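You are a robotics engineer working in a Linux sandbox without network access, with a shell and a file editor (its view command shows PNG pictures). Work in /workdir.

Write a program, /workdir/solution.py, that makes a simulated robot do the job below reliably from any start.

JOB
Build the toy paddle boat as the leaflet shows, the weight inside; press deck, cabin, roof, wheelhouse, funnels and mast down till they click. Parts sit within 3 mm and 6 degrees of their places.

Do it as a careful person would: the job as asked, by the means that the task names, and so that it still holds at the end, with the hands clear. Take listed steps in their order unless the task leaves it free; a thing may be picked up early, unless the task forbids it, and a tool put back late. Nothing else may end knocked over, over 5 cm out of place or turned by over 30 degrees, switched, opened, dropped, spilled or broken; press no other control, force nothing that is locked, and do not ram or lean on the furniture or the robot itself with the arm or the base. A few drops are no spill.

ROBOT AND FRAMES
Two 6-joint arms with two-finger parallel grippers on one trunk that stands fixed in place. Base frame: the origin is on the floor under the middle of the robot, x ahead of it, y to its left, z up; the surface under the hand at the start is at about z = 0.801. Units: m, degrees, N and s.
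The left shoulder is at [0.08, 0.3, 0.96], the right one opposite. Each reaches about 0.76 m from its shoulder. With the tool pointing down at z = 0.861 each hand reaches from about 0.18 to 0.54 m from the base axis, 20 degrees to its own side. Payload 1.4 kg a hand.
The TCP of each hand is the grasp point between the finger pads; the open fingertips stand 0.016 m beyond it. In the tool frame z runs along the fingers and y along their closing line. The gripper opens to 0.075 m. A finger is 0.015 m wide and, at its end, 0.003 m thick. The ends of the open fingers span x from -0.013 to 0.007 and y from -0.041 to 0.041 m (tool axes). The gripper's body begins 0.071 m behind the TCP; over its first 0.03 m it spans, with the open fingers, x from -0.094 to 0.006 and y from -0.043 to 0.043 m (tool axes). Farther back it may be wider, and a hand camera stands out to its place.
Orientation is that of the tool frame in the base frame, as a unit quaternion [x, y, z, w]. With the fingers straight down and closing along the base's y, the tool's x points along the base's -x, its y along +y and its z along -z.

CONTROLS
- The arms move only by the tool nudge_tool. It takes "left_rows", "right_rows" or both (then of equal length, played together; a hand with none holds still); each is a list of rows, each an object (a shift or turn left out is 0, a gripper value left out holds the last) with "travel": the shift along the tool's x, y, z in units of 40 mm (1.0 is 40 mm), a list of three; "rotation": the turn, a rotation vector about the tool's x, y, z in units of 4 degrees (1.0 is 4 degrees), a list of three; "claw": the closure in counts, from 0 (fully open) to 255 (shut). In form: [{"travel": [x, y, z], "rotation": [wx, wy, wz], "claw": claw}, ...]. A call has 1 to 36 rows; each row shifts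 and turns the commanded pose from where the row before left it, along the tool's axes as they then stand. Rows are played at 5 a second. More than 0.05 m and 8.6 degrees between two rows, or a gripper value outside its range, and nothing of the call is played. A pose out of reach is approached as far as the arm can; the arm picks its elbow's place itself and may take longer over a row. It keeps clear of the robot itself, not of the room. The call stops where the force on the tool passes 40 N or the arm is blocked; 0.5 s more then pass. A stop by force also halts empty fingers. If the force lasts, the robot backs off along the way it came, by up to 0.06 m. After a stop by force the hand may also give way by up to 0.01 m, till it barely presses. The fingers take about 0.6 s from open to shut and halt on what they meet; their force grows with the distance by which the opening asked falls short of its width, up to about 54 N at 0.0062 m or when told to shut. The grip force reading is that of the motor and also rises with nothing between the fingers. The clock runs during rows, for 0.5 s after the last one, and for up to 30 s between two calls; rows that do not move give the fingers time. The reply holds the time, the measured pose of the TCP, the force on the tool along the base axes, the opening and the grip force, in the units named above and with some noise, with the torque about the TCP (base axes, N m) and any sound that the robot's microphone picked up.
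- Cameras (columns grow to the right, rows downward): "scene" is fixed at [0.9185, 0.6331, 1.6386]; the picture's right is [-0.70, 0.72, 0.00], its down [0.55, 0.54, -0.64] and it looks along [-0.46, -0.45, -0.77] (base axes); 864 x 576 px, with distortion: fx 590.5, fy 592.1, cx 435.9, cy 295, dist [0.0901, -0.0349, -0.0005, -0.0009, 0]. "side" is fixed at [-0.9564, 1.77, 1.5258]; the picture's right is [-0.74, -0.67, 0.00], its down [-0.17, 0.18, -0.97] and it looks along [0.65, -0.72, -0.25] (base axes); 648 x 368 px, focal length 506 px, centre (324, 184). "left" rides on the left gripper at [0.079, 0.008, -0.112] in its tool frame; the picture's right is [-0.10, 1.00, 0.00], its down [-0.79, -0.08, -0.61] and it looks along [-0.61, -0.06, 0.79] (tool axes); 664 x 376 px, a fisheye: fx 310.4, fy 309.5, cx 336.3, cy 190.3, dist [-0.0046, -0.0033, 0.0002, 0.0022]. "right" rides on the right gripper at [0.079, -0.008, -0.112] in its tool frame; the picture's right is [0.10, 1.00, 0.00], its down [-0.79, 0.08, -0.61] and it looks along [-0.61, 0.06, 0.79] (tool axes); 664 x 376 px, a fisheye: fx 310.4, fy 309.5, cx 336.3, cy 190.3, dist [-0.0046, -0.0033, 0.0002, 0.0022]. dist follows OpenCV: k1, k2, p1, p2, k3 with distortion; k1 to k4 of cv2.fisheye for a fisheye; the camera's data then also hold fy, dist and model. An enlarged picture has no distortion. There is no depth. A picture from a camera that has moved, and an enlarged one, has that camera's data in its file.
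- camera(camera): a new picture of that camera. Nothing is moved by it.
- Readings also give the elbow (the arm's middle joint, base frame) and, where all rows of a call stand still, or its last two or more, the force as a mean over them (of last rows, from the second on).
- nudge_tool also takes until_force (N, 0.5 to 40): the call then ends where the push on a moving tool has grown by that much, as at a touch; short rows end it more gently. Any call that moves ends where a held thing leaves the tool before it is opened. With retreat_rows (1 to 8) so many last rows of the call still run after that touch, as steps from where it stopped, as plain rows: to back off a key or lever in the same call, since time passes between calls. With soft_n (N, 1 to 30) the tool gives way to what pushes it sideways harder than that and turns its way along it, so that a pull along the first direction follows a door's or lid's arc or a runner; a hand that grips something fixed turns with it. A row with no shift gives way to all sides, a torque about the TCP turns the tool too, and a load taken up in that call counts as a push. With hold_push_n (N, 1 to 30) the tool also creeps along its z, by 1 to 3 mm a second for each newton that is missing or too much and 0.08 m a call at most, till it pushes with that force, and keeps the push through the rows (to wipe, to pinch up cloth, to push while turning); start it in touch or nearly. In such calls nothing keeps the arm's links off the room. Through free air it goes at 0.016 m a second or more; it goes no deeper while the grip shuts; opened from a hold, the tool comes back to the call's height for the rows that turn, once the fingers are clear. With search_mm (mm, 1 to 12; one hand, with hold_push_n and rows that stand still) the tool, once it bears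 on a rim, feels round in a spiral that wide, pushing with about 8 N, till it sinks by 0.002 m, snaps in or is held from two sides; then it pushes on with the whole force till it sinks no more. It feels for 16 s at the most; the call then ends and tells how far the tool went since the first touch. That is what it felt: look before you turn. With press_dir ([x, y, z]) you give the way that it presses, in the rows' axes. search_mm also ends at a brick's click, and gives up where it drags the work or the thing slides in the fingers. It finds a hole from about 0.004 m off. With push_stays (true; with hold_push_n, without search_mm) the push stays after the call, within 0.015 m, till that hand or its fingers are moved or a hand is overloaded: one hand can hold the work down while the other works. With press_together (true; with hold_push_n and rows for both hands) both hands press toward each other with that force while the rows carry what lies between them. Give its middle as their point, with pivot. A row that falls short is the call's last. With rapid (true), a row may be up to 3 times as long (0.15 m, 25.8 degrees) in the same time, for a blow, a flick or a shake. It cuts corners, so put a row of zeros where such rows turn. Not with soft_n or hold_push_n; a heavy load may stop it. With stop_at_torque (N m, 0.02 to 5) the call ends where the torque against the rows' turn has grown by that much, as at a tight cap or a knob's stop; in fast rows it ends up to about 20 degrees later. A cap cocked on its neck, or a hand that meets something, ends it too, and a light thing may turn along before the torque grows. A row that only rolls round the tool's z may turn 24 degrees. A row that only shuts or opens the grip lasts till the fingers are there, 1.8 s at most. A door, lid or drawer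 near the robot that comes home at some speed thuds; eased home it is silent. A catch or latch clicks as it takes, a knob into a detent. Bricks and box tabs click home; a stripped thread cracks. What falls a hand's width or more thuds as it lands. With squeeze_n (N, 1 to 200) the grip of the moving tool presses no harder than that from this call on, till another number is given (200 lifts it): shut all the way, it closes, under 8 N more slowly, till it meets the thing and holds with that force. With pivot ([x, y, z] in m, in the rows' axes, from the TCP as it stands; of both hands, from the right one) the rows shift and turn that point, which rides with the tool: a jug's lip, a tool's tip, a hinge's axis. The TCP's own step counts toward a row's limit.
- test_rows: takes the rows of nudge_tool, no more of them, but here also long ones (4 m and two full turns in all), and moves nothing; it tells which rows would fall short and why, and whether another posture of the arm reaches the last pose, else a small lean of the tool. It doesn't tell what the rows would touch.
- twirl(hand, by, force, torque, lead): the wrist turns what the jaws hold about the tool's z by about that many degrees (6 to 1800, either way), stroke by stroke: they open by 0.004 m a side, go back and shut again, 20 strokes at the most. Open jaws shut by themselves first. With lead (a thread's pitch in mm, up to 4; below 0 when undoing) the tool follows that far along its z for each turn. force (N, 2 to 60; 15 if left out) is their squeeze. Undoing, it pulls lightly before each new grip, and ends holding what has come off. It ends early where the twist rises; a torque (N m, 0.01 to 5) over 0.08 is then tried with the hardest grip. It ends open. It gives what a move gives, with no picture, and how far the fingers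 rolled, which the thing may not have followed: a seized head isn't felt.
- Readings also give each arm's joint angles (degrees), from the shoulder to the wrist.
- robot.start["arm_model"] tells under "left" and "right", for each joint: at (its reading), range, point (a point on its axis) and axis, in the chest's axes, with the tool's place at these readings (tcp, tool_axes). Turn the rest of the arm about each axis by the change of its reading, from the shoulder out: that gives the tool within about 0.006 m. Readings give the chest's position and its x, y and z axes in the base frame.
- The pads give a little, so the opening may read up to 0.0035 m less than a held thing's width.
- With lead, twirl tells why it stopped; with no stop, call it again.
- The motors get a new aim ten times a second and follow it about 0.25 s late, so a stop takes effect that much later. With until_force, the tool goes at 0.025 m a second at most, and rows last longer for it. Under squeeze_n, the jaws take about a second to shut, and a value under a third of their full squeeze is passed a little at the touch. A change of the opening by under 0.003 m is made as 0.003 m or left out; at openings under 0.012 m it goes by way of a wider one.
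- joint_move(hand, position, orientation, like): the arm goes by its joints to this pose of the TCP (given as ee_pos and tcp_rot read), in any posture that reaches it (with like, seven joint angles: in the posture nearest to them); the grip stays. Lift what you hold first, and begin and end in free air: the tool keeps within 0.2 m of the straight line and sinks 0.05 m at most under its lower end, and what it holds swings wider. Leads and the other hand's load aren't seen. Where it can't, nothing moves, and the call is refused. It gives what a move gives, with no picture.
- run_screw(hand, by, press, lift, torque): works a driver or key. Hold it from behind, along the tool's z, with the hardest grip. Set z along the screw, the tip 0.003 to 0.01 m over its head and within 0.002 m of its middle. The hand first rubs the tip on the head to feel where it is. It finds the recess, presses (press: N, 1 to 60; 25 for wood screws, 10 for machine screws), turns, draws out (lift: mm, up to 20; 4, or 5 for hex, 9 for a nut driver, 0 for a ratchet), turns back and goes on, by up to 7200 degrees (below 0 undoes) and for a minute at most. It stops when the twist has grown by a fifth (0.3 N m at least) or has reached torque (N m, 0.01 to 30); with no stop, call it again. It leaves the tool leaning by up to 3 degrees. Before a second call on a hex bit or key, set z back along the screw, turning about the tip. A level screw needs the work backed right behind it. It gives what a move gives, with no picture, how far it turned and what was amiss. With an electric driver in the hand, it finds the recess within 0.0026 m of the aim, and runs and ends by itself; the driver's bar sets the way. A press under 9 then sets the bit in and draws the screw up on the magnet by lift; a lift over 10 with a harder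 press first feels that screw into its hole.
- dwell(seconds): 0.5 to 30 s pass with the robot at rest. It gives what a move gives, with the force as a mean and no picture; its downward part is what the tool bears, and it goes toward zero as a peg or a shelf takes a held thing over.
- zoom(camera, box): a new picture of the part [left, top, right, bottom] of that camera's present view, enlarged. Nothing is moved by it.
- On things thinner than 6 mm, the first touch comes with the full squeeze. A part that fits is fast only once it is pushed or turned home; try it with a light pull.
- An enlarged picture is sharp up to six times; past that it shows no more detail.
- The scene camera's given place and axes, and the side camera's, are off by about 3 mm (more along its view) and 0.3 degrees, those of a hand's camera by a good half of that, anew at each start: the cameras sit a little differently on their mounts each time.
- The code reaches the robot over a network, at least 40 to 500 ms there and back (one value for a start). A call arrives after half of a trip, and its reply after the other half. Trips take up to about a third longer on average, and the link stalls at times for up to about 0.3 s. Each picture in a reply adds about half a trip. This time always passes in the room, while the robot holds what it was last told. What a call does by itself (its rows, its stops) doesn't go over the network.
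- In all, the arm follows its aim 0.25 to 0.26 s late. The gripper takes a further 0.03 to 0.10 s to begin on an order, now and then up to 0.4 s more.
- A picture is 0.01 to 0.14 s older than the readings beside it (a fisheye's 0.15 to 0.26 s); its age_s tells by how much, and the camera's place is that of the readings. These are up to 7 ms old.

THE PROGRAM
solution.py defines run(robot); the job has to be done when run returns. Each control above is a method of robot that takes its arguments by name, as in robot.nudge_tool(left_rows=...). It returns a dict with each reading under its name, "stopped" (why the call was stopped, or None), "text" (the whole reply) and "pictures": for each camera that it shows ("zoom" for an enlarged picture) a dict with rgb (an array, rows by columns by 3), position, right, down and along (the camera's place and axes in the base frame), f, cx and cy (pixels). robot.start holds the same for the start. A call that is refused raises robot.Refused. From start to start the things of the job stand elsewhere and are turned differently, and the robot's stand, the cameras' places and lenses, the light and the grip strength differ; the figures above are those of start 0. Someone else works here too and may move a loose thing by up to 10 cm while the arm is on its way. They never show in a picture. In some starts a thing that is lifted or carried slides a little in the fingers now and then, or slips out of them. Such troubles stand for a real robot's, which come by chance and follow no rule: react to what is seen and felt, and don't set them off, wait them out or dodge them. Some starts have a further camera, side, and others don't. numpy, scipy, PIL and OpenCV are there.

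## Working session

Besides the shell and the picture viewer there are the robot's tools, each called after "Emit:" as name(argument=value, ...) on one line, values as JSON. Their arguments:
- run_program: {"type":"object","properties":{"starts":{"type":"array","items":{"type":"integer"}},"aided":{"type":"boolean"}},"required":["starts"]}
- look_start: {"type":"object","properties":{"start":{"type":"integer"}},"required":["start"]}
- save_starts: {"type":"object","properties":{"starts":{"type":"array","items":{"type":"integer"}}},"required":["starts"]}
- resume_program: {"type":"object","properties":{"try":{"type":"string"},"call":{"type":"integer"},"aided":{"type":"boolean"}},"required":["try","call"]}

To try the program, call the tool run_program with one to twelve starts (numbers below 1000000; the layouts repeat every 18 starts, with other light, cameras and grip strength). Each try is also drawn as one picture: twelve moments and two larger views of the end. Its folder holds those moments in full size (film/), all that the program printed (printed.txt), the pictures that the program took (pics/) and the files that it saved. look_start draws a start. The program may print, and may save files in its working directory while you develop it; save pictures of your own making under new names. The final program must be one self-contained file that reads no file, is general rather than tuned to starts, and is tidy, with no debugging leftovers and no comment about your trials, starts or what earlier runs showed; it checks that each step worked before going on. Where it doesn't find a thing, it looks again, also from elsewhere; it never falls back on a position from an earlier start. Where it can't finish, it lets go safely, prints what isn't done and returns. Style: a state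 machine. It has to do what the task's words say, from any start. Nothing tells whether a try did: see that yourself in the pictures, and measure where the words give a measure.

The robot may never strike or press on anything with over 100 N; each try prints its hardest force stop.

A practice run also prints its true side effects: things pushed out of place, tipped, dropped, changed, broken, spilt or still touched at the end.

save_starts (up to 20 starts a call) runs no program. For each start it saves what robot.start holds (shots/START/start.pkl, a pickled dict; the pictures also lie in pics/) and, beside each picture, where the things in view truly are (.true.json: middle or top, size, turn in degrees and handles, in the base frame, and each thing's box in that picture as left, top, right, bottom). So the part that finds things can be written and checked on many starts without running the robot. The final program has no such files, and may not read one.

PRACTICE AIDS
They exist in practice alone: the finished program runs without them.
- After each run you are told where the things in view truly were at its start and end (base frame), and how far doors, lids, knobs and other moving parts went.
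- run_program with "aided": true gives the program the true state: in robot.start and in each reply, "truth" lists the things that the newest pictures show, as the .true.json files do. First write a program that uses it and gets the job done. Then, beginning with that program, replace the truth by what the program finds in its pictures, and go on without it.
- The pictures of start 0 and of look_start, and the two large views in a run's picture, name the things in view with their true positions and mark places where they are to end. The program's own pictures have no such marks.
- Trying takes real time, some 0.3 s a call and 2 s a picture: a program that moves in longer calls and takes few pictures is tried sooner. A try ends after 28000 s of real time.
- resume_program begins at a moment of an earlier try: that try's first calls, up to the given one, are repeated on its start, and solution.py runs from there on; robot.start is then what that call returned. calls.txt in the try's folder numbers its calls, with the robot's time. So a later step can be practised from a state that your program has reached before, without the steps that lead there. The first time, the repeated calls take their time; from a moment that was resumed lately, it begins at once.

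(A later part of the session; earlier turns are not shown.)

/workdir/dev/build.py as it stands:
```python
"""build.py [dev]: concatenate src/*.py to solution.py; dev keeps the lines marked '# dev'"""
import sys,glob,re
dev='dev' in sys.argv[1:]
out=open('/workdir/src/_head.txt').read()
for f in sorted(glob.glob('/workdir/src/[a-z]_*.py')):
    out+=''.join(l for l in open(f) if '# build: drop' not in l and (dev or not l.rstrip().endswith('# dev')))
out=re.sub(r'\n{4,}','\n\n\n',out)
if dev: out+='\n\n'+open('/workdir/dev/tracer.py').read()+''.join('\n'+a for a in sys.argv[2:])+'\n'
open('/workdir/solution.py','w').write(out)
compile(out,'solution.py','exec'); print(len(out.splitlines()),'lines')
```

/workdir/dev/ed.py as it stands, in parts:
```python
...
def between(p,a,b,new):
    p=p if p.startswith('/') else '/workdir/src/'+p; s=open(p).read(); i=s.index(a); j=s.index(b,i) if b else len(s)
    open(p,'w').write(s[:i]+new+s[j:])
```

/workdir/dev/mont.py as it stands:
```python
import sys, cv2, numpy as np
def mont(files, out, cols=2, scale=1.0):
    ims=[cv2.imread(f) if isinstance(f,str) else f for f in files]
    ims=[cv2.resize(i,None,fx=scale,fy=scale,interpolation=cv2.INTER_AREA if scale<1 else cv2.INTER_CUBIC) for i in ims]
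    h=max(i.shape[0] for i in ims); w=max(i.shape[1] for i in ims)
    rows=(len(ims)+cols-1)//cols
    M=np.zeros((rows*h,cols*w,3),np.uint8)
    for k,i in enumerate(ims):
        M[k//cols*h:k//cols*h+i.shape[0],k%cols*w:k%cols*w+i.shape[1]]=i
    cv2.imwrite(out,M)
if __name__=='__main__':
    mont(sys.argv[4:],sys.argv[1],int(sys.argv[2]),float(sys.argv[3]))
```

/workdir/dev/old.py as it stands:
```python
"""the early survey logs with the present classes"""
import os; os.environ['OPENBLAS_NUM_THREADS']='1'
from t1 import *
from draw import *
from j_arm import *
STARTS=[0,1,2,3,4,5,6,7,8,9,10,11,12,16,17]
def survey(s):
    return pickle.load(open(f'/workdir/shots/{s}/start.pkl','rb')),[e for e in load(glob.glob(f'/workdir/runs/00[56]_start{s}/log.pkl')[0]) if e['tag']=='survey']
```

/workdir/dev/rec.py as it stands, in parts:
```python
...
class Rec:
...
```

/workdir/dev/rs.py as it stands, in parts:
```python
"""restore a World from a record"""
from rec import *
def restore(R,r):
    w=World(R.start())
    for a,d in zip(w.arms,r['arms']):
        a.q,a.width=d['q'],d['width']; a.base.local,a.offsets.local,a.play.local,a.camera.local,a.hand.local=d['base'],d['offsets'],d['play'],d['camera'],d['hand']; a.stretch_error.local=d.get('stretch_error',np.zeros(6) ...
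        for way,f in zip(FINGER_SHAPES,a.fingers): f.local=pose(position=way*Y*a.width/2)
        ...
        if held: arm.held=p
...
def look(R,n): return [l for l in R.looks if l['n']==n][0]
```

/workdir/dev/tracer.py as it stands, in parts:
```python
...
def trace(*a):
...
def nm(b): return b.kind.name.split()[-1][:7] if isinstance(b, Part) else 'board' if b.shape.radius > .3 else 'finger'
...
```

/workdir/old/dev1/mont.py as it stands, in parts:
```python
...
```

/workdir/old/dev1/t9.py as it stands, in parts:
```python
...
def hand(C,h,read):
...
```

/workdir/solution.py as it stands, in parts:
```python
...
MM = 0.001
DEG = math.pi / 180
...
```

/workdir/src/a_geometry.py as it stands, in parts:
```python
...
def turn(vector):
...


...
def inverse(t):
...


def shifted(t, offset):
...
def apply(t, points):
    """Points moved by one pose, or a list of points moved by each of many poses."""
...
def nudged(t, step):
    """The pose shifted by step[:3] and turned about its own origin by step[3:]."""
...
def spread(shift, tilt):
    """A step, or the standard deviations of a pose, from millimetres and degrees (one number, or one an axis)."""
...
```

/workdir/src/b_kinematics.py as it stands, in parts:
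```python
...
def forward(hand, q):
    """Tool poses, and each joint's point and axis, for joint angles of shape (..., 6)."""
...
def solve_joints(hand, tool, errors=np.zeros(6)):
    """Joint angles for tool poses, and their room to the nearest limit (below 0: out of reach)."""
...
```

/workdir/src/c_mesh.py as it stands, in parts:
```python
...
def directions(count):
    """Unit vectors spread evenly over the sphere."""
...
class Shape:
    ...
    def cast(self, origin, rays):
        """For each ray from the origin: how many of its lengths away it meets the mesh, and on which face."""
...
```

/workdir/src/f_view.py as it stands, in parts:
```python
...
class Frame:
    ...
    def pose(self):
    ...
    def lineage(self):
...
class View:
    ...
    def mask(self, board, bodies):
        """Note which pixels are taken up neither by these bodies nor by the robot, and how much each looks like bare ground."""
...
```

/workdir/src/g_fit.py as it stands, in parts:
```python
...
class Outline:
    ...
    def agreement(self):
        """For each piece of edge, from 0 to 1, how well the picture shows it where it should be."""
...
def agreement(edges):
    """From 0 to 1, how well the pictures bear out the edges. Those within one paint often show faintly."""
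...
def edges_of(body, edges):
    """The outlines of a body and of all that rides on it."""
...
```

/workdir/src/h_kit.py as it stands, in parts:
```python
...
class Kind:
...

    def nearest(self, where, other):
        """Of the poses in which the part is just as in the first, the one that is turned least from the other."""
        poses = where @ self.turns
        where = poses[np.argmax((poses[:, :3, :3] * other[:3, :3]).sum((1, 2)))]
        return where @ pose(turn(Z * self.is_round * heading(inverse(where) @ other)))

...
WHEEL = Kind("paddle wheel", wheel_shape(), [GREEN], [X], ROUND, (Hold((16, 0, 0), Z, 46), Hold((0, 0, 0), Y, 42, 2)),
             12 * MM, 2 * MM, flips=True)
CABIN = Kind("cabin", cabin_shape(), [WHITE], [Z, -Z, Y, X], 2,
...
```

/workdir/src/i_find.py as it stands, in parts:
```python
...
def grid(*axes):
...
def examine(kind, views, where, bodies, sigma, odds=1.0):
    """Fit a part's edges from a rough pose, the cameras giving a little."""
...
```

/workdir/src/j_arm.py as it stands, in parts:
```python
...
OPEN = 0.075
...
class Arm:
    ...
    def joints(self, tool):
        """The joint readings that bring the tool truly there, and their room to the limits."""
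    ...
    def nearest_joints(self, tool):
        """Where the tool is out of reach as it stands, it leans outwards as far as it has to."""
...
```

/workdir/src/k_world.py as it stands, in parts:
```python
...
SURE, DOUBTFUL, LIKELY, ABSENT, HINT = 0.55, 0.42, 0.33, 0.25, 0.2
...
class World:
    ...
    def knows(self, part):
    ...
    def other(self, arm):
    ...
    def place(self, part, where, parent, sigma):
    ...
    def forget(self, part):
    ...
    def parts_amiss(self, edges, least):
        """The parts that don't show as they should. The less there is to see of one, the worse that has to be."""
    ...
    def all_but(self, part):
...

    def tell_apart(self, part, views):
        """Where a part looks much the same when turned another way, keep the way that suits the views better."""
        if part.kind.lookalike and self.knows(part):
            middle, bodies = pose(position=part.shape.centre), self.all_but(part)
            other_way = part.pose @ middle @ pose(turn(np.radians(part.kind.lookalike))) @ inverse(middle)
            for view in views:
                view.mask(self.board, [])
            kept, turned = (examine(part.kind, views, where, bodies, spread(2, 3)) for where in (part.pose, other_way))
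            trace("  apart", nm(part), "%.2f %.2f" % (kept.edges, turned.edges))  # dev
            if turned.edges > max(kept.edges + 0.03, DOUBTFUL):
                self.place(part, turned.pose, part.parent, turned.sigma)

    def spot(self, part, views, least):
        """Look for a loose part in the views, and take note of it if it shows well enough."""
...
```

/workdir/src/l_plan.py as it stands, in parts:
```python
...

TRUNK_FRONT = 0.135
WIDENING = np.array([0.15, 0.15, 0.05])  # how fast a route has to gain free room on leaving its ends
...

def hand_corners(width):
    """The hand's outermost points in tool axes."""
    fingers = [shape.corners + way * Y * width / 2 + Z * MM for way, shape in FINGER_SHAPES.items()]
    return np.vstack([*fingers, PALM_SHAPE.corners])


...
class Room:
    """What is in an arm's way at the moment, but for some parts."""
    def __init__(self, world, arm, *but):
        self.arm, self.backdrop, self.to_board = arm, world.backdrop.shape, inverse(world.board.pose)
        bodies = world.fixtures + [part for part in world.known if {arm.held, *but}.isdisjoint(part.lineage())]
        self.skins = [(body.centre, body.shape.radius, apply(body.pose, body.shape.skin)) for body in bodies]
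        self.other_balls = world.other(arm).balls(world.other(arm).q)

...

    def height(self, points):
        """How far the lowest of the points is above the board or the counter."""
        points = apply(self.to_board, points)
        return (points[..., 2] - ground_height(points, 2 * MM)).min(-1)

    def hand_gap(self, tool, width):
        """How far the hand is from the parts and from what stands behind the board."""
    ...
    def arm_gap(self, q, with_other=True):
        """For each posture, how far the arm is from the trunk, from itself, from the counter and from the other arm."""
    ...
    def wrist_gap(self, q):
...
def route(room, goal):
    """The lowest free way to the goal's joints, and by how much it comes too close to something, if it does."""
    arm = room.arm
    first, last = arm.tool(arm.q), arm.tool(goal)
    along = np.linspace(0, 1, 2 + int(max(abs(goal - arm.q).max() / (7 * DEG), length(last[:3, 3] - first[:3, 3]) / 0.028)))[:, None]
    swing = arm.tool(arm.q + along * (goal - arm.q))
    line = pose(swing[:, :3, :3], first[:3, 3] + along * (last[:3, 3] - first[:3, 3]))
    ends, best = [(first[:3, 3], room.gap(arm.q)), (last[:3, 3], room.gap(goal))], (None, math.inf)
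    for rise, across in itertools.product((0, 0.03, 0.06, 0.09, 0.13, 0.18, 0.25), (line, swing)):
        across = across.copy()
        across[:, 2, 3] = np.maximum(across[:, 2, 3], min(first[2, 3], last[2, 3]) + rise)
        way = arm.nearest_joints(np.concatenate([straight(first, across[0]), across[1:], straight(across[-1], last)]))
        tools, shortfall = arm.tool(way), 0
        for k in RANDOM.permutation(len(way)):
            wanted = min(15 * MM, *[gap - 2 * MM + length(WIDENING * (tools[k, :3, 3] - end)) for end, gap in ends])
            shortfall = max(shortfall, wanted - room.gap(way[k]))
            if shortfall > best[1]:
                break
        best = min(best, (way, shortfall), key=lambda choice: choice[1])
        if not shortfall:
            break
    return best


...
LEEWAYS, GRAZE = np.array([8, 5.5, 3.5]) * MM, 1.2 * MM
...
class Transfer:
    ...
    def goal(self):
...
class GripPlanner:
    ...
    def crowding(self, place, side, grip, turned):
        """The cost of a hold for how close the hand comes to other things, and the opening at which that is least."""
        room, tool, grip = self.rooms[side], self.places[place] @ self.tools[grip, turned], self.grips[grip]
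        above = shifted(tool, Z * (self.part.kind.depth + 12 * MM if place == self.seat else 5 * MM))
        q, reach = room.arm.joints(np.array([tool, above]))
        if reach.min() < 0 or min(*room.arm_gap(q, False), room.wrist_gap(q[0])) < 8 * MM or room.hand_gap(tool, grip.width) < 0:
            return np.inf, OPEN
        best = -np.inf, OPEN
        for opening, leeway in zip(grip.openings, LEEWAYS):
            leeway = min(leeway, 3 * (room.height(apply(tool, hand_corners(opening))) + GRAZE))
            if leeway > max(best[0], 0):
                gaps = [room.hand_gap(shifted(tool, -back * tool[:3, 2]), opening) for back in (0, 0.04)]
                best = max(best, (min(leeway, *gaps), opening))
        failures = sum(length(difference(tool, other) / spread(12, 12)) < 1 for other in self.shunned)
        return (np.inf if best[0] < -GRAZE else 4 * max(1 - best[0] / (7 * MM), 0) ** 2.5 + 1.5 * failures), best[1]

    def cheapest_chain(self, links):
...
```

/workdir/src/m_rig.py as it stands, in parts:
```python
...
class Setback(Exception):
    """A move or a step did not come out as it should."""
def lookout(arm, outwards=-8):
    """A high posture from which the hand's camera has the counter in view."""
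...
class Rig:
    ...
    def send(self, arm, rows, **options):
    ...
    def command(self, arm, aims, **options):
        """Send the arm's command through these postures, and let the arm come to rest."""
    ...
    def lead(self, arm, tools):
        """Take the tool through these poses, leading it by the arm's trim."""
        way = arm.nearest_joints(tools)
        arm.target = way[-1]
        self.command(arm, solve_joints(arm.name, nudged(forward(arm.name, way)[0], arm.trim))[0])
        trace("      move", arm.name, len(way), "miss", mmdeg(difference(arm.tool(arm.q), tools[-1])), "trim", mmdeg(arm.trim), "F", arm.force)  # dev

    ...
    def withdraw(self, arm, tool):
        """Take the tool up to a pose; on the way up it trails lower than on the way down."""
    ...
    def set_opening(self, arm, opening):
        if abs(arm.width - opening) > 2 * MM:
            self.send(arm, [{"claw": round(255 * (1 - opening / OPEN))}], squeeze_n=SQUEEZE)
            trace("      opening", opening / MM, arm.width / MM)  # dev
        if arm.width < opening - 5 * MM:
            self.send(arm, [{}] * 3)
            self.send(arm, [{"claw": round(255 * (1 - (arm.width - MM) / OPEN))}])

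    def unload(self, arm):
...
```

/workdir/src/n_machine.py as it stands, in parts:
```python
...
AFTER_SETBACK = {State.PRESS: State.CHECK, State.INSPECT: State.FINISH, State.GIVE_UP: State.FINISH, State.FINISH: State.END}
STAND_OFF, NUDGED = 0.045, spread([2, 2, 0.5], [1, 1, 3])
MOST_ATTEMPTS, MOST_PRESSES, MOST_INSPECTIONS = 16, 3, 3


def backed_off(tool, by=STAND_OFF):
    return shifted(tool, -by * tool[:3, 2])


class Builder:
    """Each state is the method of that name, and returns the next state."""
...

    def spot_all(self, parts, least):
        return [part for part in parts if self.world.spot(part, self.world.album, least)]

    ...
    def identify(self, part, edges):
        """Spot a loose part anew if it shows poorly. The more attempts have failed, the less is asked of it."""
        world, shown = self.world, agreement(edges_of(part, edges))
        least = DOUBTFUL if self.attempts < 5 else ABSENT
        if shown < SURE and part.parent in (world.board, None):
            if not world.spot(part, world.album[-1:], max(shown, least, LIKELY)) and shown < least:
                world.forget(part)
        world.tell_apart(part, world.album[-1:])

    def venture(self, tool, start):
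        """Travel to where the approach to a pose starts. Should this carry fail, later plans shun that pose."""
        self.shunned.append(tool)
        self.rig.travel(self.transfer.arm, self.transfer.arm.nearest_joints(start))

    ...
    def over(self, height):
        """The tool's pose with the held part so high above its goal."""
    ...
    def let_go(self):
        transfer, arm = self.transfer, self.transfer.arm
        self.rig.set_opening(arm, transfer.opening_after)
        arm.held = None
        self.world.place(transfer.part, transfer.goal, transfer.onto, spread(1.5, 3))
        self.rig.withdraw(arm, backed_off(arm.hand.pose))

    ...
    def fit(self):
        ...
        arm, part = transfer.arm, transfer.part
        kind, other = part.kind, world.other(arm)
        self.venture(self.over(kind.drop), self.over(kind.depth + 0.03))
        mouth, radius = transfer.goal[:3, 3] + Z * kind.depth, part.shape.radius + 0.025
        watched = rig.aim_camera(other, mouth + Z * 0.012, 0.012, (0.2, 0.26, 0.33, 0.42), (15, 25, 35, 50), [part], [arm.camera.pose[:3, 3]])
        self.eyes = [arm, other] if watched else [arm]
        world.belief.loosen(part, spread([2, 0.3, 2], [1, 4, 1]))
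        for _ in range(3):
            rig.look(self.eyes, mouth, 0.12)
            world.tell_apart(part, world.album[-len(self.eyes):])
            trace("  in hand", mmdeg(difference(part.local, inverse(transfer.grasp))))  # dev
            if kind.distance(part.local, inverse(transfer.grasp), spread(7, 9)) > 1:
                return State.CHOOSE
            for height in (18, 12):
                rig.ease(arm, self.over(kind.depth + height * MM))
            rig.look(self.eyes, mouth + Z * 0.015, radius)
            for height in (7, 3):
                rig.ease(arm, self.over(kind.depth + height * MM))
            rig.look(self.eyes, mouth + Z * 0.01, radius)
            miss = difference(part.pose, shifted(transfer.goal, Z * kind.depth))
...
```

View /workdir/v/a.png

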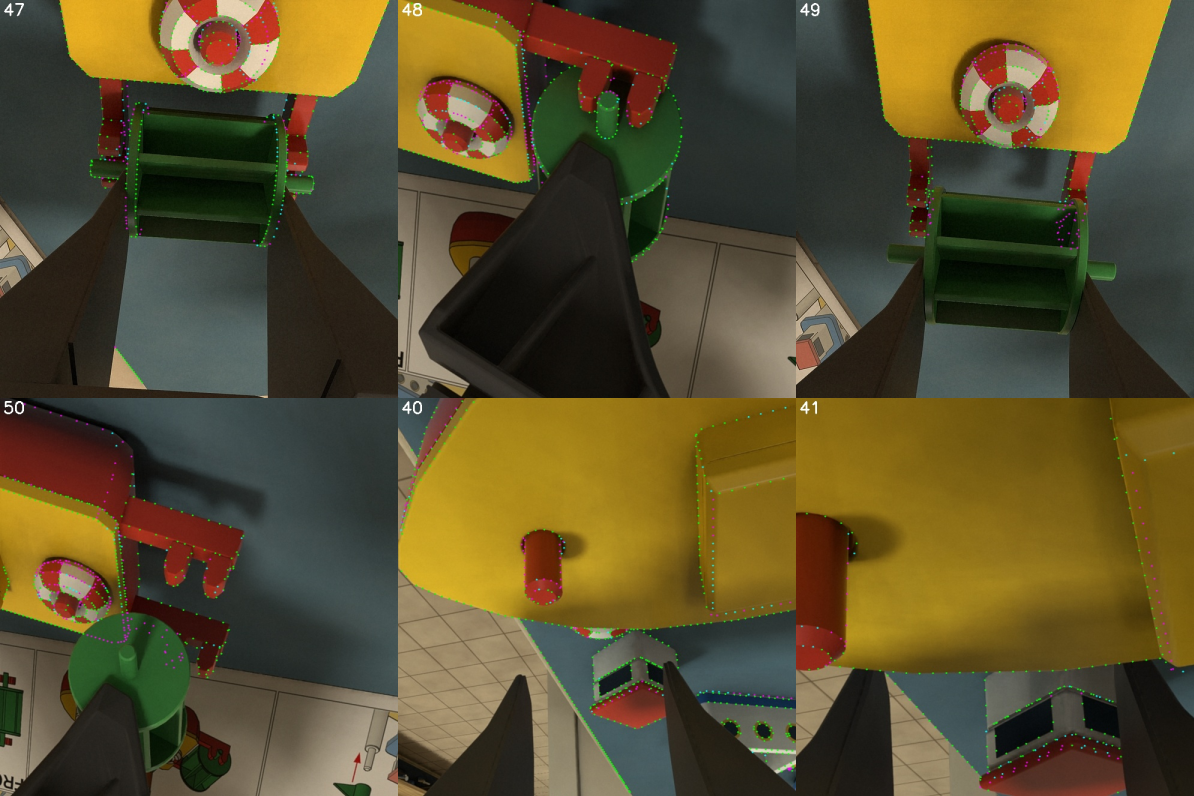

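```bash
cd /workdir && grep -E "PLAN|travel|SETBACK" runs/023_start50/out.txt | grep -B3 -A2 "no free" | sed -E 's/ +/ /g; s/\. /  /g; s/ +/ /g' | cut -c1-140; echo ====; dev/lg 23 35 'PLAN mast' ' move |aim |CHOOSE|opening|look|pushed' | cut -c1-130 | head -34;  echo ====; dev/lg 23 51 'PLAN roof' ' move |aim |CHOOSE|opening|look|pushed' | cut -c1-130 | head -40
```

```text
 582 c361 p104 travel right [ 30.2 28.8 74.9 75.2 0.8 -106.4] shortfall 0.0
 612 c385 p112 PLAN flag left cost 5.1 width 14 to mast [29.5 30.1] [29.8 29.8]
 620 c387 p112 travel left [-47.8 2.3 126.4 47.2 30.3 85.4] shortfall 15.4
 620 c387 p112 SETBACK there is no free way for the left arm
 624 c389 p112 PLAN flag left cost 5.4 width 14 to mast [29.4 29.9] [29.8 29.8]
 624 c389 p112 travel left [-47.2 10.7 117.1 59.1 29.1 107.4] shortfall 9.8
 624 c389 p112 SETBACK there is no free way for the left arm
 628 c391 p112 PLAN flag left cost 5.8 width 14 to mast [44.5 45.1] [29.8 29.8]
 628 c391 p112 travel left [-59.3 8.1 126.5 50.7 44.8 100.3] shortfall 18.7
 628 c391 p112 SETBACK there is no free way for the left arm
 632 c393 p112 PLAN flag right cost 6.0 width 14 to mast [14.3 14.8] [29.8 29.8]
 632 c393 p112 travel right [62 50.5 52.1 62.4 4.4 12.5] shortfall 0.0
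====
 519 c354 p105 PLAN mast right cost 4.4 width 12 to hull [0.9 0.8] [28.2 28.2]
 519 c354 p105 FETCH mast
 521 c355 p105 travel right [-37.4 29.9 84 63.4 0.1 -34.9] shortfall 0.0
 533 c363 p107 grasp miss [-0.2 -0 0.8 -0 -0.1 -0 ]
 536 c365 p107 FIT mast
 536 c365 p107 travel right [ 9.5 14 96.7 66.7 1 -104.2] shortfall 0.0
 544 c369 p107 amiss [('mast', (0.28))]
 544 c369 p109 in hand [ 1.5 0.1 3.8 -3.1 2.2 -2.5]
 548 c373 p109 amiss [('mast', (0.21))]
 548 c373 p109 amiss [('mast', (0.2))]
 551 c377 p111 amiss [('mast', (0.19))]
 551 c377 p111 amiss [('mast', (0.23))]
 551 c377 p113 above [ 2.6 1.8 2.4 1.4 -2 -7.1]
 551 c377 p113 AGAIN [ 2.6 1.8 2.4 1.4 -2 -7.1]
 554 c380 p113 amiss [('mast', (0.23))]
 554 c380 p113 amiss [('mast', (0.24))]
 554 c380 p115 in hand [ 2.3 0.2 3.7 -3.1 3.5 1.6]
 558 c384 p115 amiss [('mast', (0.22))]
 558 c384 p115 amiss [('mast', (0.2))]
 562 c388 p117 amiss [('mast', (0.19))]
 562 c388 p117 amiss [('mast', (0.2))]
 562 c388 p119 above [-1.6 -2.3 17.3 -0.1 -0.7 4.6]
 562 c388 p119 AGAIN [-1.6 -2.3 17.3 -0.1 -0.7 4.6]
 564 c391 p119 amiss [('mast', (0.25))]
 564 c391 p121 in hand [ 1.9 -0.2 3.8 -2.9 2.9 -5.8]
 568 c395 p121 amiss [('mast', (0.21))]
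 568 c395 p121 amiss [('mast', (0.23))]
 572 c399 p123 amiss [('mast', (0.22))]
 572 c399 p125 above [-0 -0.5 1.9 -2 -2.2 7 ]
 574 c400 p125 stir [-7.4 -0.9 7.6] [-1.6 -0.6 2.9]
 577 c401 p125 stir [-3.9 2.3 7.5] [-0.9 -1.3 5.6]
 580 c402 p125 stir [-1.7 2.2 7.3] [-2 0.1 6.7]
 583 c403 p125 AGAIN [ 5.5 5.4 -0.5 3.1 -6.8 5.1]
 585 c404 p125 SETBACK the mast does not go onto its seat
====
 415 c216 p66 PLAN roof right cost 5.7 width 18 to cabin [0.9 0.8] [33.8 33.8]
 415 c216 p66 FETCH roof
 419 c217 p66 travel right [-15.3 38.6 76.6 62.5 1.2 65.9] shortfall 0.0
 423 c219 p66 amiss [('roof', (0.41))]
 423 c219 p67 spot roof ('0.49', ([ 34 , -420.2, 2.8]), ([0 , 0.1, 1 ]))
 423 c219 p67 apart roof 0.59 0.55
 428 c222 p68 apart roof 0.58 0.59
 433 c224 p68 grasp miss [ 0.6 0.5 1 0.1 -0 -0.1]
 436 c226 p68 FIT roof
 441 c227 p68 travel right [ 34.4 49.9 41.8 84.8 1.6 -46.1] shortfall 0.0
 452 c231 p70 apart roof 0.45 0.37
 452 c231 p70 in hand [-1.6 0.4 1 -0.6 -4.6 -0 ]
 462 c239 p74 above [ 7.2 4.3 0.4 1.9 -3 -0.1]
 462 c239 p74 AGAIN [ 7.2 4.3 0.4 1.9 -3 -0.1]
 465 c242 p76 apart roof 0.60 0.42
 465 c242 p76 in hand [-2.3 0 1.9 -0.4 -5.9 -0 ]
 474 c250 p80 above [-4.9 -2.5 0.4 1 -1.1 -0.1]
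 474 c250 p80 AGAIN [-4.9 -2.5 0.4 1 -1.1 -0.1]
 478 c253 p82 apart roof 0.58 0.41
 478 c253 p82 in hand [-2.4 -0.1 2.1 -0.4 -6 -0 ]
 483 c257 p82 amiss ['left']
 488 c261 p86 above [ 2.7 0.8 -0.4 1.3 -2.5 -0.1]
 488 c261 p86 AGAIN [ 2.7 0.8 -0.4 1.3 -2.5 -0.1]
 491 c262 p86 SETBACK the roof does not go onto its seat
 491 c262 p86 RECOVER roof
 494 c264 p86 PLAN roof right cost 8.7 width 18 to board [10.5 5.9] [17.1 33.6]
 494 c264 p86 SET_DOWN roof
 494 c264 p86 travel right [ -2.4 33.4 90.4 54.4 7.2 -96.4] shortfall 0.0
 511 c272 p88 PLAN roof right cost 4.7 width 56 to cabin [1.4 1 ] [72 72.]
 511 c272 p88 FETCH roof
 513 c273 p88 travel right [ 4.7 39.2 78.3 60.7 2.4 -12.6] shortfall 0.0
 517 c275 p89 apart roof 0.89 0.69
 522 c278 p90 apart roof 0.89 0.72
 526 c280 p90 grasp miss [ 0.1 0 1 -0.1 0.4 0 ]
 530 c282 p90 FIT roof
 536 c283 p90 travel right [39.9 46 52 79.7 1.5 38.1] shortfall 0.0
 546 c287 p92 apart roof 0.58 0.41
 546 c287 p92 in hand [ 0.3 0.1 -0.3 -0.8 1.5 0.1]
 555 c295 p96 above [ 0.2 0.7 3.8 -0.1 -0.1 0.2]
 560 c297 p96 down [ 0.1 -0.8 1.5 -0 -0.2 0 ]
```

```bash
cd /workdir && dev/lg 23 51 'c226 p68 FIT' 'aim |CHOOSE|opening|pushed' | cut -c1-150 | head -24; cd dev; python -c "
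from mont import mont
mont(['/workdir/runs/023_start35/o%03d.jpg'%i for i in (108,110,111)]+['/workdir/runs/023_start51/o%03d.jpg'%i for i in (68,73,74)],'/workdir/v/a.png',3,.6)"
```

```text
 436 c226 p68 FIT roof
 441 c227 p68 travel right [ 34.4 49.9 41.8 84.8 1.6 -46.1] shortfall 0.0
 452 c231 p70 look board 0.81/179 hull 0.59/97 deck 0.75/145 ring 0.46/77 wheel 0.76/54 cabin 0.38/219 roof 0.45/110 wheelho 0.65/69 funnel 0.53/0 fun
 452 c231 p70 apart roof 0.45 0.37
 452 c231 p70 in hand [-1.6 0.4 1 -0.6 -4.6 -0 ]
 455 c232 p70 move right 5 miss [ 4.6 3.3 -0.3 2.4 -4 -0 ] trim [0 0 0 0 0 0.] F [-0.8 -1 -0.9]
 457 c233 p70 move right 3 miss [ 2.6 3.8 -1.1 2.3 -2.7 0.4] trim [-3.7 -2.6 -0 -0.4 1.3 0.1] F [3.6 1.6 0 ]
 457 c235 p72 look board 0.77/100 hull 0.63/72 deck 0.79/114 ring 0.54/90 wheel 0.71/52 cabin 0.32/207 roof 0.53/110 wheelho 0.42/0 funnel 0.65/0 funn
 460 c236 p72 move right 2 miss [-5.3 -4.2 -3.3 0.8 -0.9 -0.1] trim [-5.8 -5.7 0.8 -0.8 1.5 -0.3] F [1.3 1.3 0.4]
 462 c237 p72 move right 2 miss [ 5.6 2.5 -1.7 1.9 -2.6 -0.1] trim [-1.5 -2.4 3.7 0 0.3 -0.2] F [-5.1 -2.3 -0.8]
 462 c239 p74 look board 0.80/103 hull 0.60/79 deck 0.80/119 ring 0.53/91 wheel 0.72/53 cabin 0.30/196 roof 0.59/105 wheelho 0.41/0 funnel 0.70/0 funn
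 462 c239 p74 above [ 7.2 4.3 0.4 1.9 -3 -0.1]
 462 c239 p74 AGAIN [ 7.2 4.3 0.4 1.9 -3 -0.1]
 465 c240 p74 move right 4 miss [ 6.8 3.6 0.1 4.3 -5.9 -0.1] trim [0 0 5 0 0 0.] F [2.8 0.9 1 ]
 465 c242 p76 look board 0.81/171 hull 0.58/103 deck 0.75/148 ring 0.54/96 wheel 0.76/59 cabin 0.38/221 roof 0.60/115 wheelho 0.70/108 funnel 0.58/0 f
 465 c242 p76 apart roof 0.60 0.42
 465 c242 p76 in hand [-2.3 0 1.9 -0.4 -5.9 -0 ]
 468 c243 p76 move right 4 miss [10 6.1 3.1 4 -6.1 0.1] trim [0 0 5 0 0 0.] F [-0.8 -1.3 0 ]
 470 c244 p76 move right 2 miss [-6.1 -4.6 -2.1 1.6 -2.2 0 ] trim [-8 -4.8 2.1 -1 1.5 -0 ] F [ 2 1.1 -0.1]
 470 c246 p78 look board 0.81/98 hull 0.60/71 deck 0.80/117 ring 0.60/45 wheel 0.66/42 cabin 0.31/179 roof 0.69/108 wheelho 0.48/0
 473 c247 p78 move right 2 miss [ 6.7 3.7 3 3 -4 0 ] trim [-3.1 -1.2 4.1 -0 0.5 -0 ] F [-2.7 -1.4 -0.2]
 474 c248 p78 move right 2 miss [-5.9 -3.1 -2 1.1 -1.2 0 ] trim [-8 -4.2 1.5 -0.9 1.5 -0 ] F [ 2.5 1.4 -0.9]
 474 c250 p80 look board 0.80/106 hull 0.61/73 deck 0.81/124 ring 0.62/55 wheel 0.70/40 cabin 0.24/150 roof 0.73/107 wheelho 0.41/0 funnel 0.59/0
 474 c250 p80 above [-4.9 -2.5 0.4 1 -1.1 -0.1]
```

View /workdir/v/a.png

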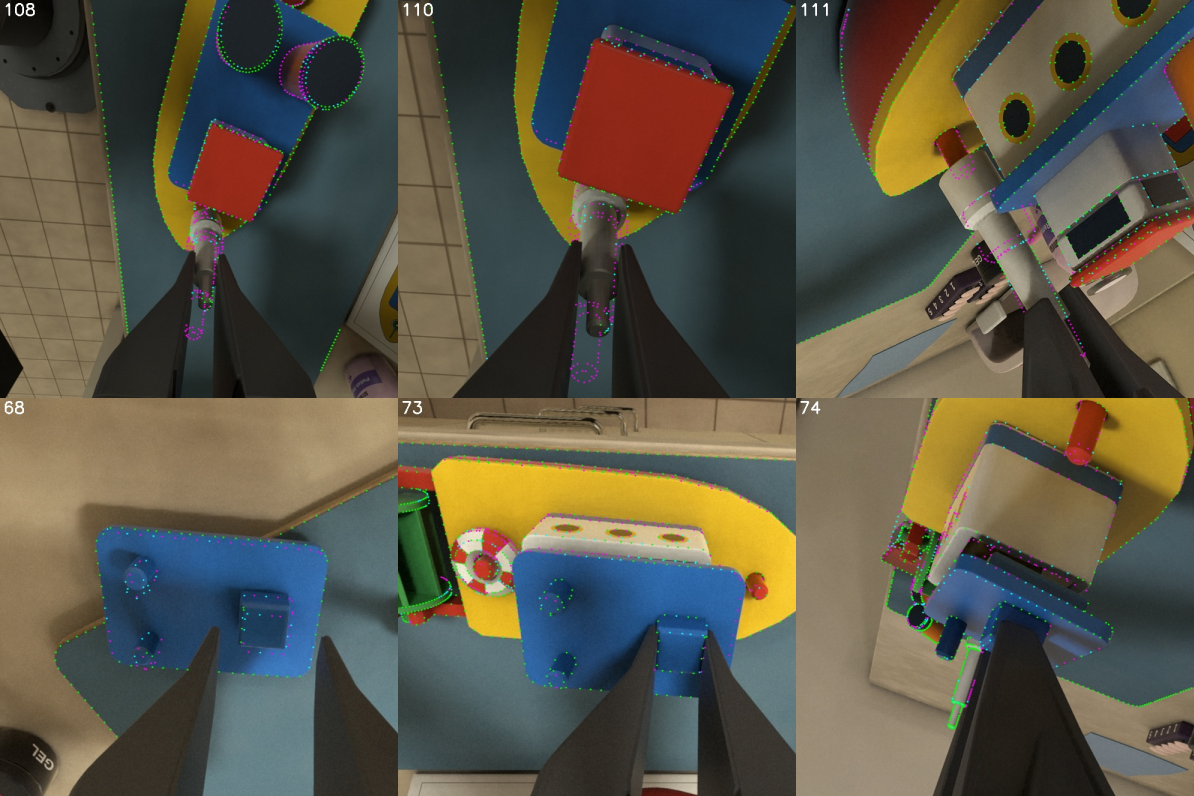

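```bash
cd /workdir/dev && cat > t43.py <<'E'
"""why a route falls short: run start look side goal..."""
from rs import *
R=Rec(int(sys.argv[1]),int(sys.argv[2])); l=look(R,int(sys.argv[3])); w=restore(R,l); arm=w.arms[int(sys.argv[4])]; goal=np.radians([float(x) for x in sys.argv[5:11]])
o=w.other(arm); o.q=lookout(o,30); arm.width=.03
room=Room(w,arm); way,s=route(room,goal); print(s/MM, arm.q/DEG)
for q in [arm.q,*way[::2],goal]:
    tool=arm.tool(q); print(tool[:3,3].round(3)/MM,(q/DEG).round(),(np.array([room.arm_gap(q),room.arm_gap(q,False),room.wrist_gap(q),room.hand_gap(tool,arm.width)])/MM).round())
E
timeout 100 python t43.py 23 50 112 0 -47.8 2.3 126.4 47.2 30.3 85.4
```

```text
15.485455885703338 [-50.63   6.85  62.55  83.46   2.8  -33.2 ]
[ 294.   63. 1132.] [-51.   7.  63.  83.   3. -33.] [61. 61. 25. 23.]
[ 294.   63. 1132.] [-51.   7.  63.  83.   3. -33.] [61. 61. 25. 23.]
[ 294.   66. 1102.] [-50.   6.  70.  79.   6. -19.] [67. 67. 25. 23.]
[ 292.   70. 1072.] [-50.   6.  78.  75.   9.  -5.] [45. 45. 25. 23.]
[ 290.   74. 1057.] [-50.   6.  80.  75.  12.   9.] [27. 27. 25. 23.]
[ 288.   79. 1057.] [-49.   7.  79.  78.  16.  23.] [12. 12. 25. 23.]
[ 285.   86. 1057.] [-49.   7.  79.  80.  19.  36.] [ 3.  3. 25. 23.]
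[ 283.   95. 1057.] [-48.   6.  80.  83.  22.  50.] [-0. -0. 25. 23.]
[ 280.  107. 1057.] [-48.   4.  82.  86.  25.  64.] [ 1.  1. 25. 23.]
[ 278.  122. 1057.] [-48.   1.  85.  88.  29.  78.] [ 7.  7. 25. 23.]
[ 276.  131. 1043.] [-47.  -1.  91.  86.  30.  85.] [12. 12. 25. 23.]
[ 276.  131. 1015.] [-47.  -2.  99.  79.  30.  85.] [12. 12. 25. 23.]
[276. 131. 988.] [-48.  -3. 105.  73.  30.  85.] [12. 12. 25. 23.]
[276. 131. 960.] [-48.  -2. 112.  67.  30.  85.] [12. 12. 25. 23.]
[276. 131. 932.] [-48.  -2. 117.  60.  30.  85.] [12. 12. 25. 23.]
[276. 131. 905.] [-48.  -0. 122.  54.  30.  85.] [12. 12. 25. 23.]
[276. 131. 877.] [-48.   2. 126.  47.  30.  85.] [12. 12. 25. 23.]
[276. 131. 877.] [-48.   2. 126.  47.  30.  85.] [12. 12. 25. 23.]
```

```bash
cd /workdir && cat > /tmp/e.py <<'E'
import sys; sys.path.insert(0,'/workdir/dev'); from ed import *
sub('l_plan.py',"""    ends, best = [(first""","""    bulge = shifted(line, X * 0.06 * np.sqrt(4 * along * (1 - along)))
    ends, best = [(first""","0.25), (line, swing)):","0.25), (line, swing, bulge)):",
"""        bodies = world.fixtures + [part for part in world.known if {arm.held, *but}.isdisjoint(part.lineage())]
        self.skins = [(body.centre, body.shape.radius, apply(body.pose, body.shape.skin)) for body in bodies]
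""","""        self.bodies = world.fixtures + [part for part in world.known if {arm.held, *but}.isdisjoint(part.lineage())]
        self.skins = [(body.centre, body.shape.radius, apply(body.pose, body.shape.skin)) for body in self.bodies]
""","""    def height(self, points):""",'''    def hidden(self, tool, point, radius):
        """How much of a ball is screened from the hand's camera."""
        eye = (tool @ self.arm.camera.local)[:3, 3]
        return np.mean(cast(eye, point + radius * directions(10) - eye, self.bodies)[0] < 1)

    def height(self, points):''',
"""        return (np.inf if best[0] < -GRAZE else 4 * max(1 - best[0] / (7 * MM), 0) ** 2.5 + 1.5 * failures), best[1]
""","""        blind = place != self.seat and room.hidden(backed_off(tool, 0.02), apply(self.places[place], self.part.shape.centre), 0.01)
        return (np.inf if best[0] < -GRAZE else 4 * max(1 - best[0] / (7 * MM), 0) ** 2.5 + 1.5 * failures + 2 * blind), best[1]
""","room.hand_gap(shifted(tool, -back * tool[:3, 2]), opening)","room.hand_gap(backed_off(tool, back), opening)",
"def hand_corners(width):",'''def backed_off(tool, by=STAND_OFF):
    return shifted(tool, -by * tool[:3, 2])


def hand_corners(width):''',"TRUNK_FRONT = 0.135","TRUNK_FRONT, STAND_OFF = 0.135, 0.045")
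sub('n_machine.py','''def backed_off(tool, by=STAND_OFF):
    return shifted(tool, -by * tool[:3, 2])


''','',"STAND_OFF, NUDGED = 0.045, spread","NUDGED = spread",
"""        self.rig.set_opening(arm, transfer.opening_after)
""","""        self.rig.release(arm, transfer.opening_after)
""",
"""            rig.look(self.eyes, mouth, 0.12)
            world.tell_apart(part, world.album[-len(self.eyes):])
""","""            slid = agreement(edges_of(part, rig.look(self.eyes, mouth, 0.12))) < SURE
            world.reconsider(part, world.album[-len(self.eyes):], arm.hand.pose @ shifted(part.local, SLIDES) if slid else [])
""","spread(7, 9)) > 1:","spread(7, 9)) > 1 or arm.joints(self.over(0))[1] < -DEG:",
"MOST_ATTEMPTS, MOST_PRESSES","SLIDES = grid(range(-16, 17, 8), [0], range(-8, 17, 8)).reshape(-1, 3) * MM\nMOST_ATTEMPTS, MOST_PRESSES")
between('n_machine.py',"        world, shown = self.world, agreement","    def venture",'''        world, least = self.world, DOUBTFUL if self.attempts < 5 else ABSENT
        if part.parent is None or part.parent is world.board and part in world.parts_amiss(edges, SURE):
            found = world.spot(part, world.album[-1:], max(agreement(edges_of(part, edges)), least, LIKELY))
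            if not found and part in world.parts_amiss(edges, least):
                world.forget(part)
        if world.knows(part):
            world.reconsider(part, world.album[-1:], [])

''')
between('k_world.py',"    def tell_apart","    def spot",'''    def reconsider(self, part, views, others):
        """Try the part in these other poses, and turned to its lookalike; keep one that suits the views clearly better."""
        others, bodies = [*others, *part.kind.lookalikes(part.pose)], self.all_but(part)
        if others:
            for view in views:
                view.mask(self.board, [])
            kept, *tried = (examine(part.kind, views, where, bodies, spread(2.5, 4)) for where in (part.pose, *others))
            best = max(tried, key=lambda sighting: sighting.edges)
            trace("  apart", nm(part), "%.2f %.2f" % (kept.edges, best.edges), len(others))  # dev
            if best.edges > max(kept.edges + 0.03, DOUBTFUL):
                self.place(part, best.pose, part.parent, best.sigma)

''')
sub('h_kit.py',"    def nearest(self",'''    def lookalikes(self, where):
        middle = pose(position=self.shape.centre)
        return [where @ middle @ pose(turn(np.radians(self.lookalike))) @ inverse(middle)] if self.lookalike else []

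    def nearest(self''')
sub('m_rig.py',"""        self.command(arm, solve_joints(arm.name, nudged(forward(arm.name, way)[0], arm.trim))[0])
""","""        self.command(arm, arm.nearest_joints(nudged(arm.tool(way), arm.trim)))
""","""            self.send(arm, [{"claw": round(255 * (1 - (arm.width - MM) / OPEN))}])
""",'''
    def release(self, arm, opening):
        """Let go. Where something stops the fingers, they open just a little, and all the way once they are above it."""
        held = arm.width
        self.set_opening(arm, opening)
        if arm.width < opening - 5 * MM:
            self.set_opening(arm, 0)
            self.set_opening(arm, held + 3 * MM)
            self.withdraw(arm, shifted(arm.hand.pose, Z * 6 * MM))
            self.set_opening(arm, opening)
        if arm.width < held + 2 * MM:
            raise Setback(f"the {arm.name} hand does not open")
''')
sub('h_kit.py',"             12 * MM, 2 * MM, flips=True)","             12 * MM, 3.5 * MM, flips=True)")
E
python /tmp/e.py; sed -n '/def cast/,/def gap/p' src/c_mesh.py; grep -n -A6 "def directions" src/*.py
```

```text
    def cast(self, origin, rays):
        """For each ray from the origin: how many of its lengths away it meets the mesh, and on which face."""
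        depth, face = np.full(len(rays), np.inf), np.zeros(len(rays), int)
        towards = self.centre - origin
        near = np.arange(len(rays))
        if length(towards) > self.radius:
            near = np.flatnonzero(unit(rays) @ towards > math.sqrt(towards @ towards - self.radius**2))
        if not len(near):
            return depth, face
        corners = self.vertices[self.triangles] - origin
        volume = (corners[:, 0] * self.normals).sum(1) * 2 * self.areas
        front = np.flatnonzero(volume < -1e-14)
        corners = corners[front]
        dual = np.cross(corners[:, [1, 2, 0]], corners[:, [2, 0, 1]]) / volume[front, None, None]
        aimed = np.ascontiguousarray(rays[near].T, np.float32)
        sides = dual.astype(np.float32)
        hit, ray = np.nonzero((sides[:, 0] @ aimed >= 0) & (sides[:, 1] @ aimed >= 0) & (sides[:, 2] @ aimed >= 0))
        ray = near[ray]
        reach = 1 / np.maximum((dual.sum(1)[hit] * rays[ray]).sum(1), 1e-9)
        far_first = np.argsort(-reach)
        depth[ray[far_first]], face[ray[far_first]] = reach[far_first], front[hit[far_first]]
        return depth, face
src/c_mesh.py:12:def directions(count):
src/c_mesh.py-13-    """Unit vectors spread evenly over the sphere."""
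src/c_mesh.py-14-    k = np.arange(count) + 0.5
src/c_mesh.py-15-    height, angle = 1 - 2 * k / count, k * math.pi * (3 - math.sqrt(5))
src/c_mesh.py-16-    return np.c_[np.sqrt(1 - height**2) * np.cos(angle), np.sqrt(1 - height**2) * np.sin(angle), height]
src/c_mesh.py-17-
src/c_mesh.py-18-
```

```bash
cd /workdir && sed -i 's/arm.joints(self.over(0))\[1\] < -DEG/arm.joints(self.over(kind.drop))[1] < -DEG/' src/n_machine.py && python dev/build.py dev && python -m pyflakes solution.py 2>&1 | head; cd dev && timeout 100 python t43.py 23 50 112 0 -47.8 2.3 126.4 47.2 30.3 85.4 | head -1; cat t15.py; timeout 100 python t15.py 23 18 39 3 2>&1 | tail -5
```

```text
2516 lines
python3.13: No module named pyflakes
0.0 [-50.63   6.85  62.55  83.46   2.8  -33.2 ]
# plan the whole job on the fitted layouts
from old import *
from l_plan import *
F=pickle.load(open('/workdir/data/fits.pkl','rb'))
def layout(s):
    import rw,os
    for run in range(90,11,-1):
        d='/workdir/runs/%03d_start%d/out.txt'%(run,s)
        if os.path.exists(d) and 'FETCH' in open(d).read():
            return rw.restore(run,s,int([l for l in open(d) if 'FETCH' in l][0].split()[2][1:])+1)
    w=World(pickle.load(open(f'/workdir/shots/{s}/start.pkl','rb'))); P=list(F[s]['parts'])
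    w.board.local=[p for p in P if p['k']=='board'][0]['pose']
    for part in w.parts:
        k=[i for i,p in enumerate(P) if p['k']==part.kind.name.split()[-1]]
        if not k: continue
        T=P.pop(k[0])['pose']
        if part.kind is WHEEL: T=T@pose(turn(X*90*DEG),(0,0,.022))
        if part.kind is WEIGHT and s==17 or part.kind is FLAG and s==10: T=shifted(T,Z*.001)@part.kind.rests[1]
        part.put(T,w.board)
    return w
def say(g):
    c,ch=g.result
    return ' %s %.1f:'%(g.part.kind.name.split()[-1][:6],c-4*len(ch)/2)+'+'.join('LR'[a[1]]+'w%.0f/%.0f>%.0f'%(g.grips[a[2]].width/MM,*[math.degrees(math.acos(min(1,-(g.places[x[0]]@g.tools[x[2],x[3]])[2,2]))) for x in (a,b)]) for a,b in zip(ch[::2],ch[1::2]))
if __name__=='__main__':
  t0=time.time(); print({k.name:len(grips_of(k)) for k in EASIEST_FIRST},time.time()-t0)
  for s in map(int,sys.argv[1:]):
    w=layout(s); line='d%.2f'%min(length((w.hull.pose[:3,3]-arm_base(n))[:2]) for n in SIDE)
    for part in w.parts[1:]:
        if part.parent:
            t0=time.time(); g=GripPlanner(w,part,[]); t=g.to_seat(); dt=time.time()-t0
            if not t or t.cost>6.5 or dt>2: line+=say(g)+(' (%.0fs %d)'%(dt,len(g.openings)))*(dt>2)
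        part.local,part.parent=part.seat,part.support
    print(s,line,flush=True)
{'hull': 40, 'deck': 80, 'roof': 305, 'paddle wheel': 129, 'cabin': 460, 'wheelhouse': 180, 'funnel': 370, 'life ring': 120, 'mast': 90, 'flag': 1250, 'weight': 420} 1.4238998889923096
23 d0.32 funnel 8.4:Rw44/10>3+Lw19/29>60 funnel 6.3:Rw19/32>60
18 d0.57 deck 2.9:Lw59/28>30 cabin 5.1:Lw5/45>45 roof 9.5:Rw18/30>30+Lw18/45>45 wheelh 5.3:Lw33/45>45 funnel 4.5:Rw19/44>45+Lw19/45>45 funnel 7.9:Rw19/14>90 mast 5.1:Rw12/45>45 flag 2.5:Lw14/45>45
39 d0.45 funnel 4.3:Rw19/1>3+Rw19/29>60 (2s 720) funnel 3.7:Rw19/28>60
3 d0.45 funnel 4.4:Rw19/12>3+Rw19/29>60 (2s 669) funnel 4.0:Rw19/29>60
```

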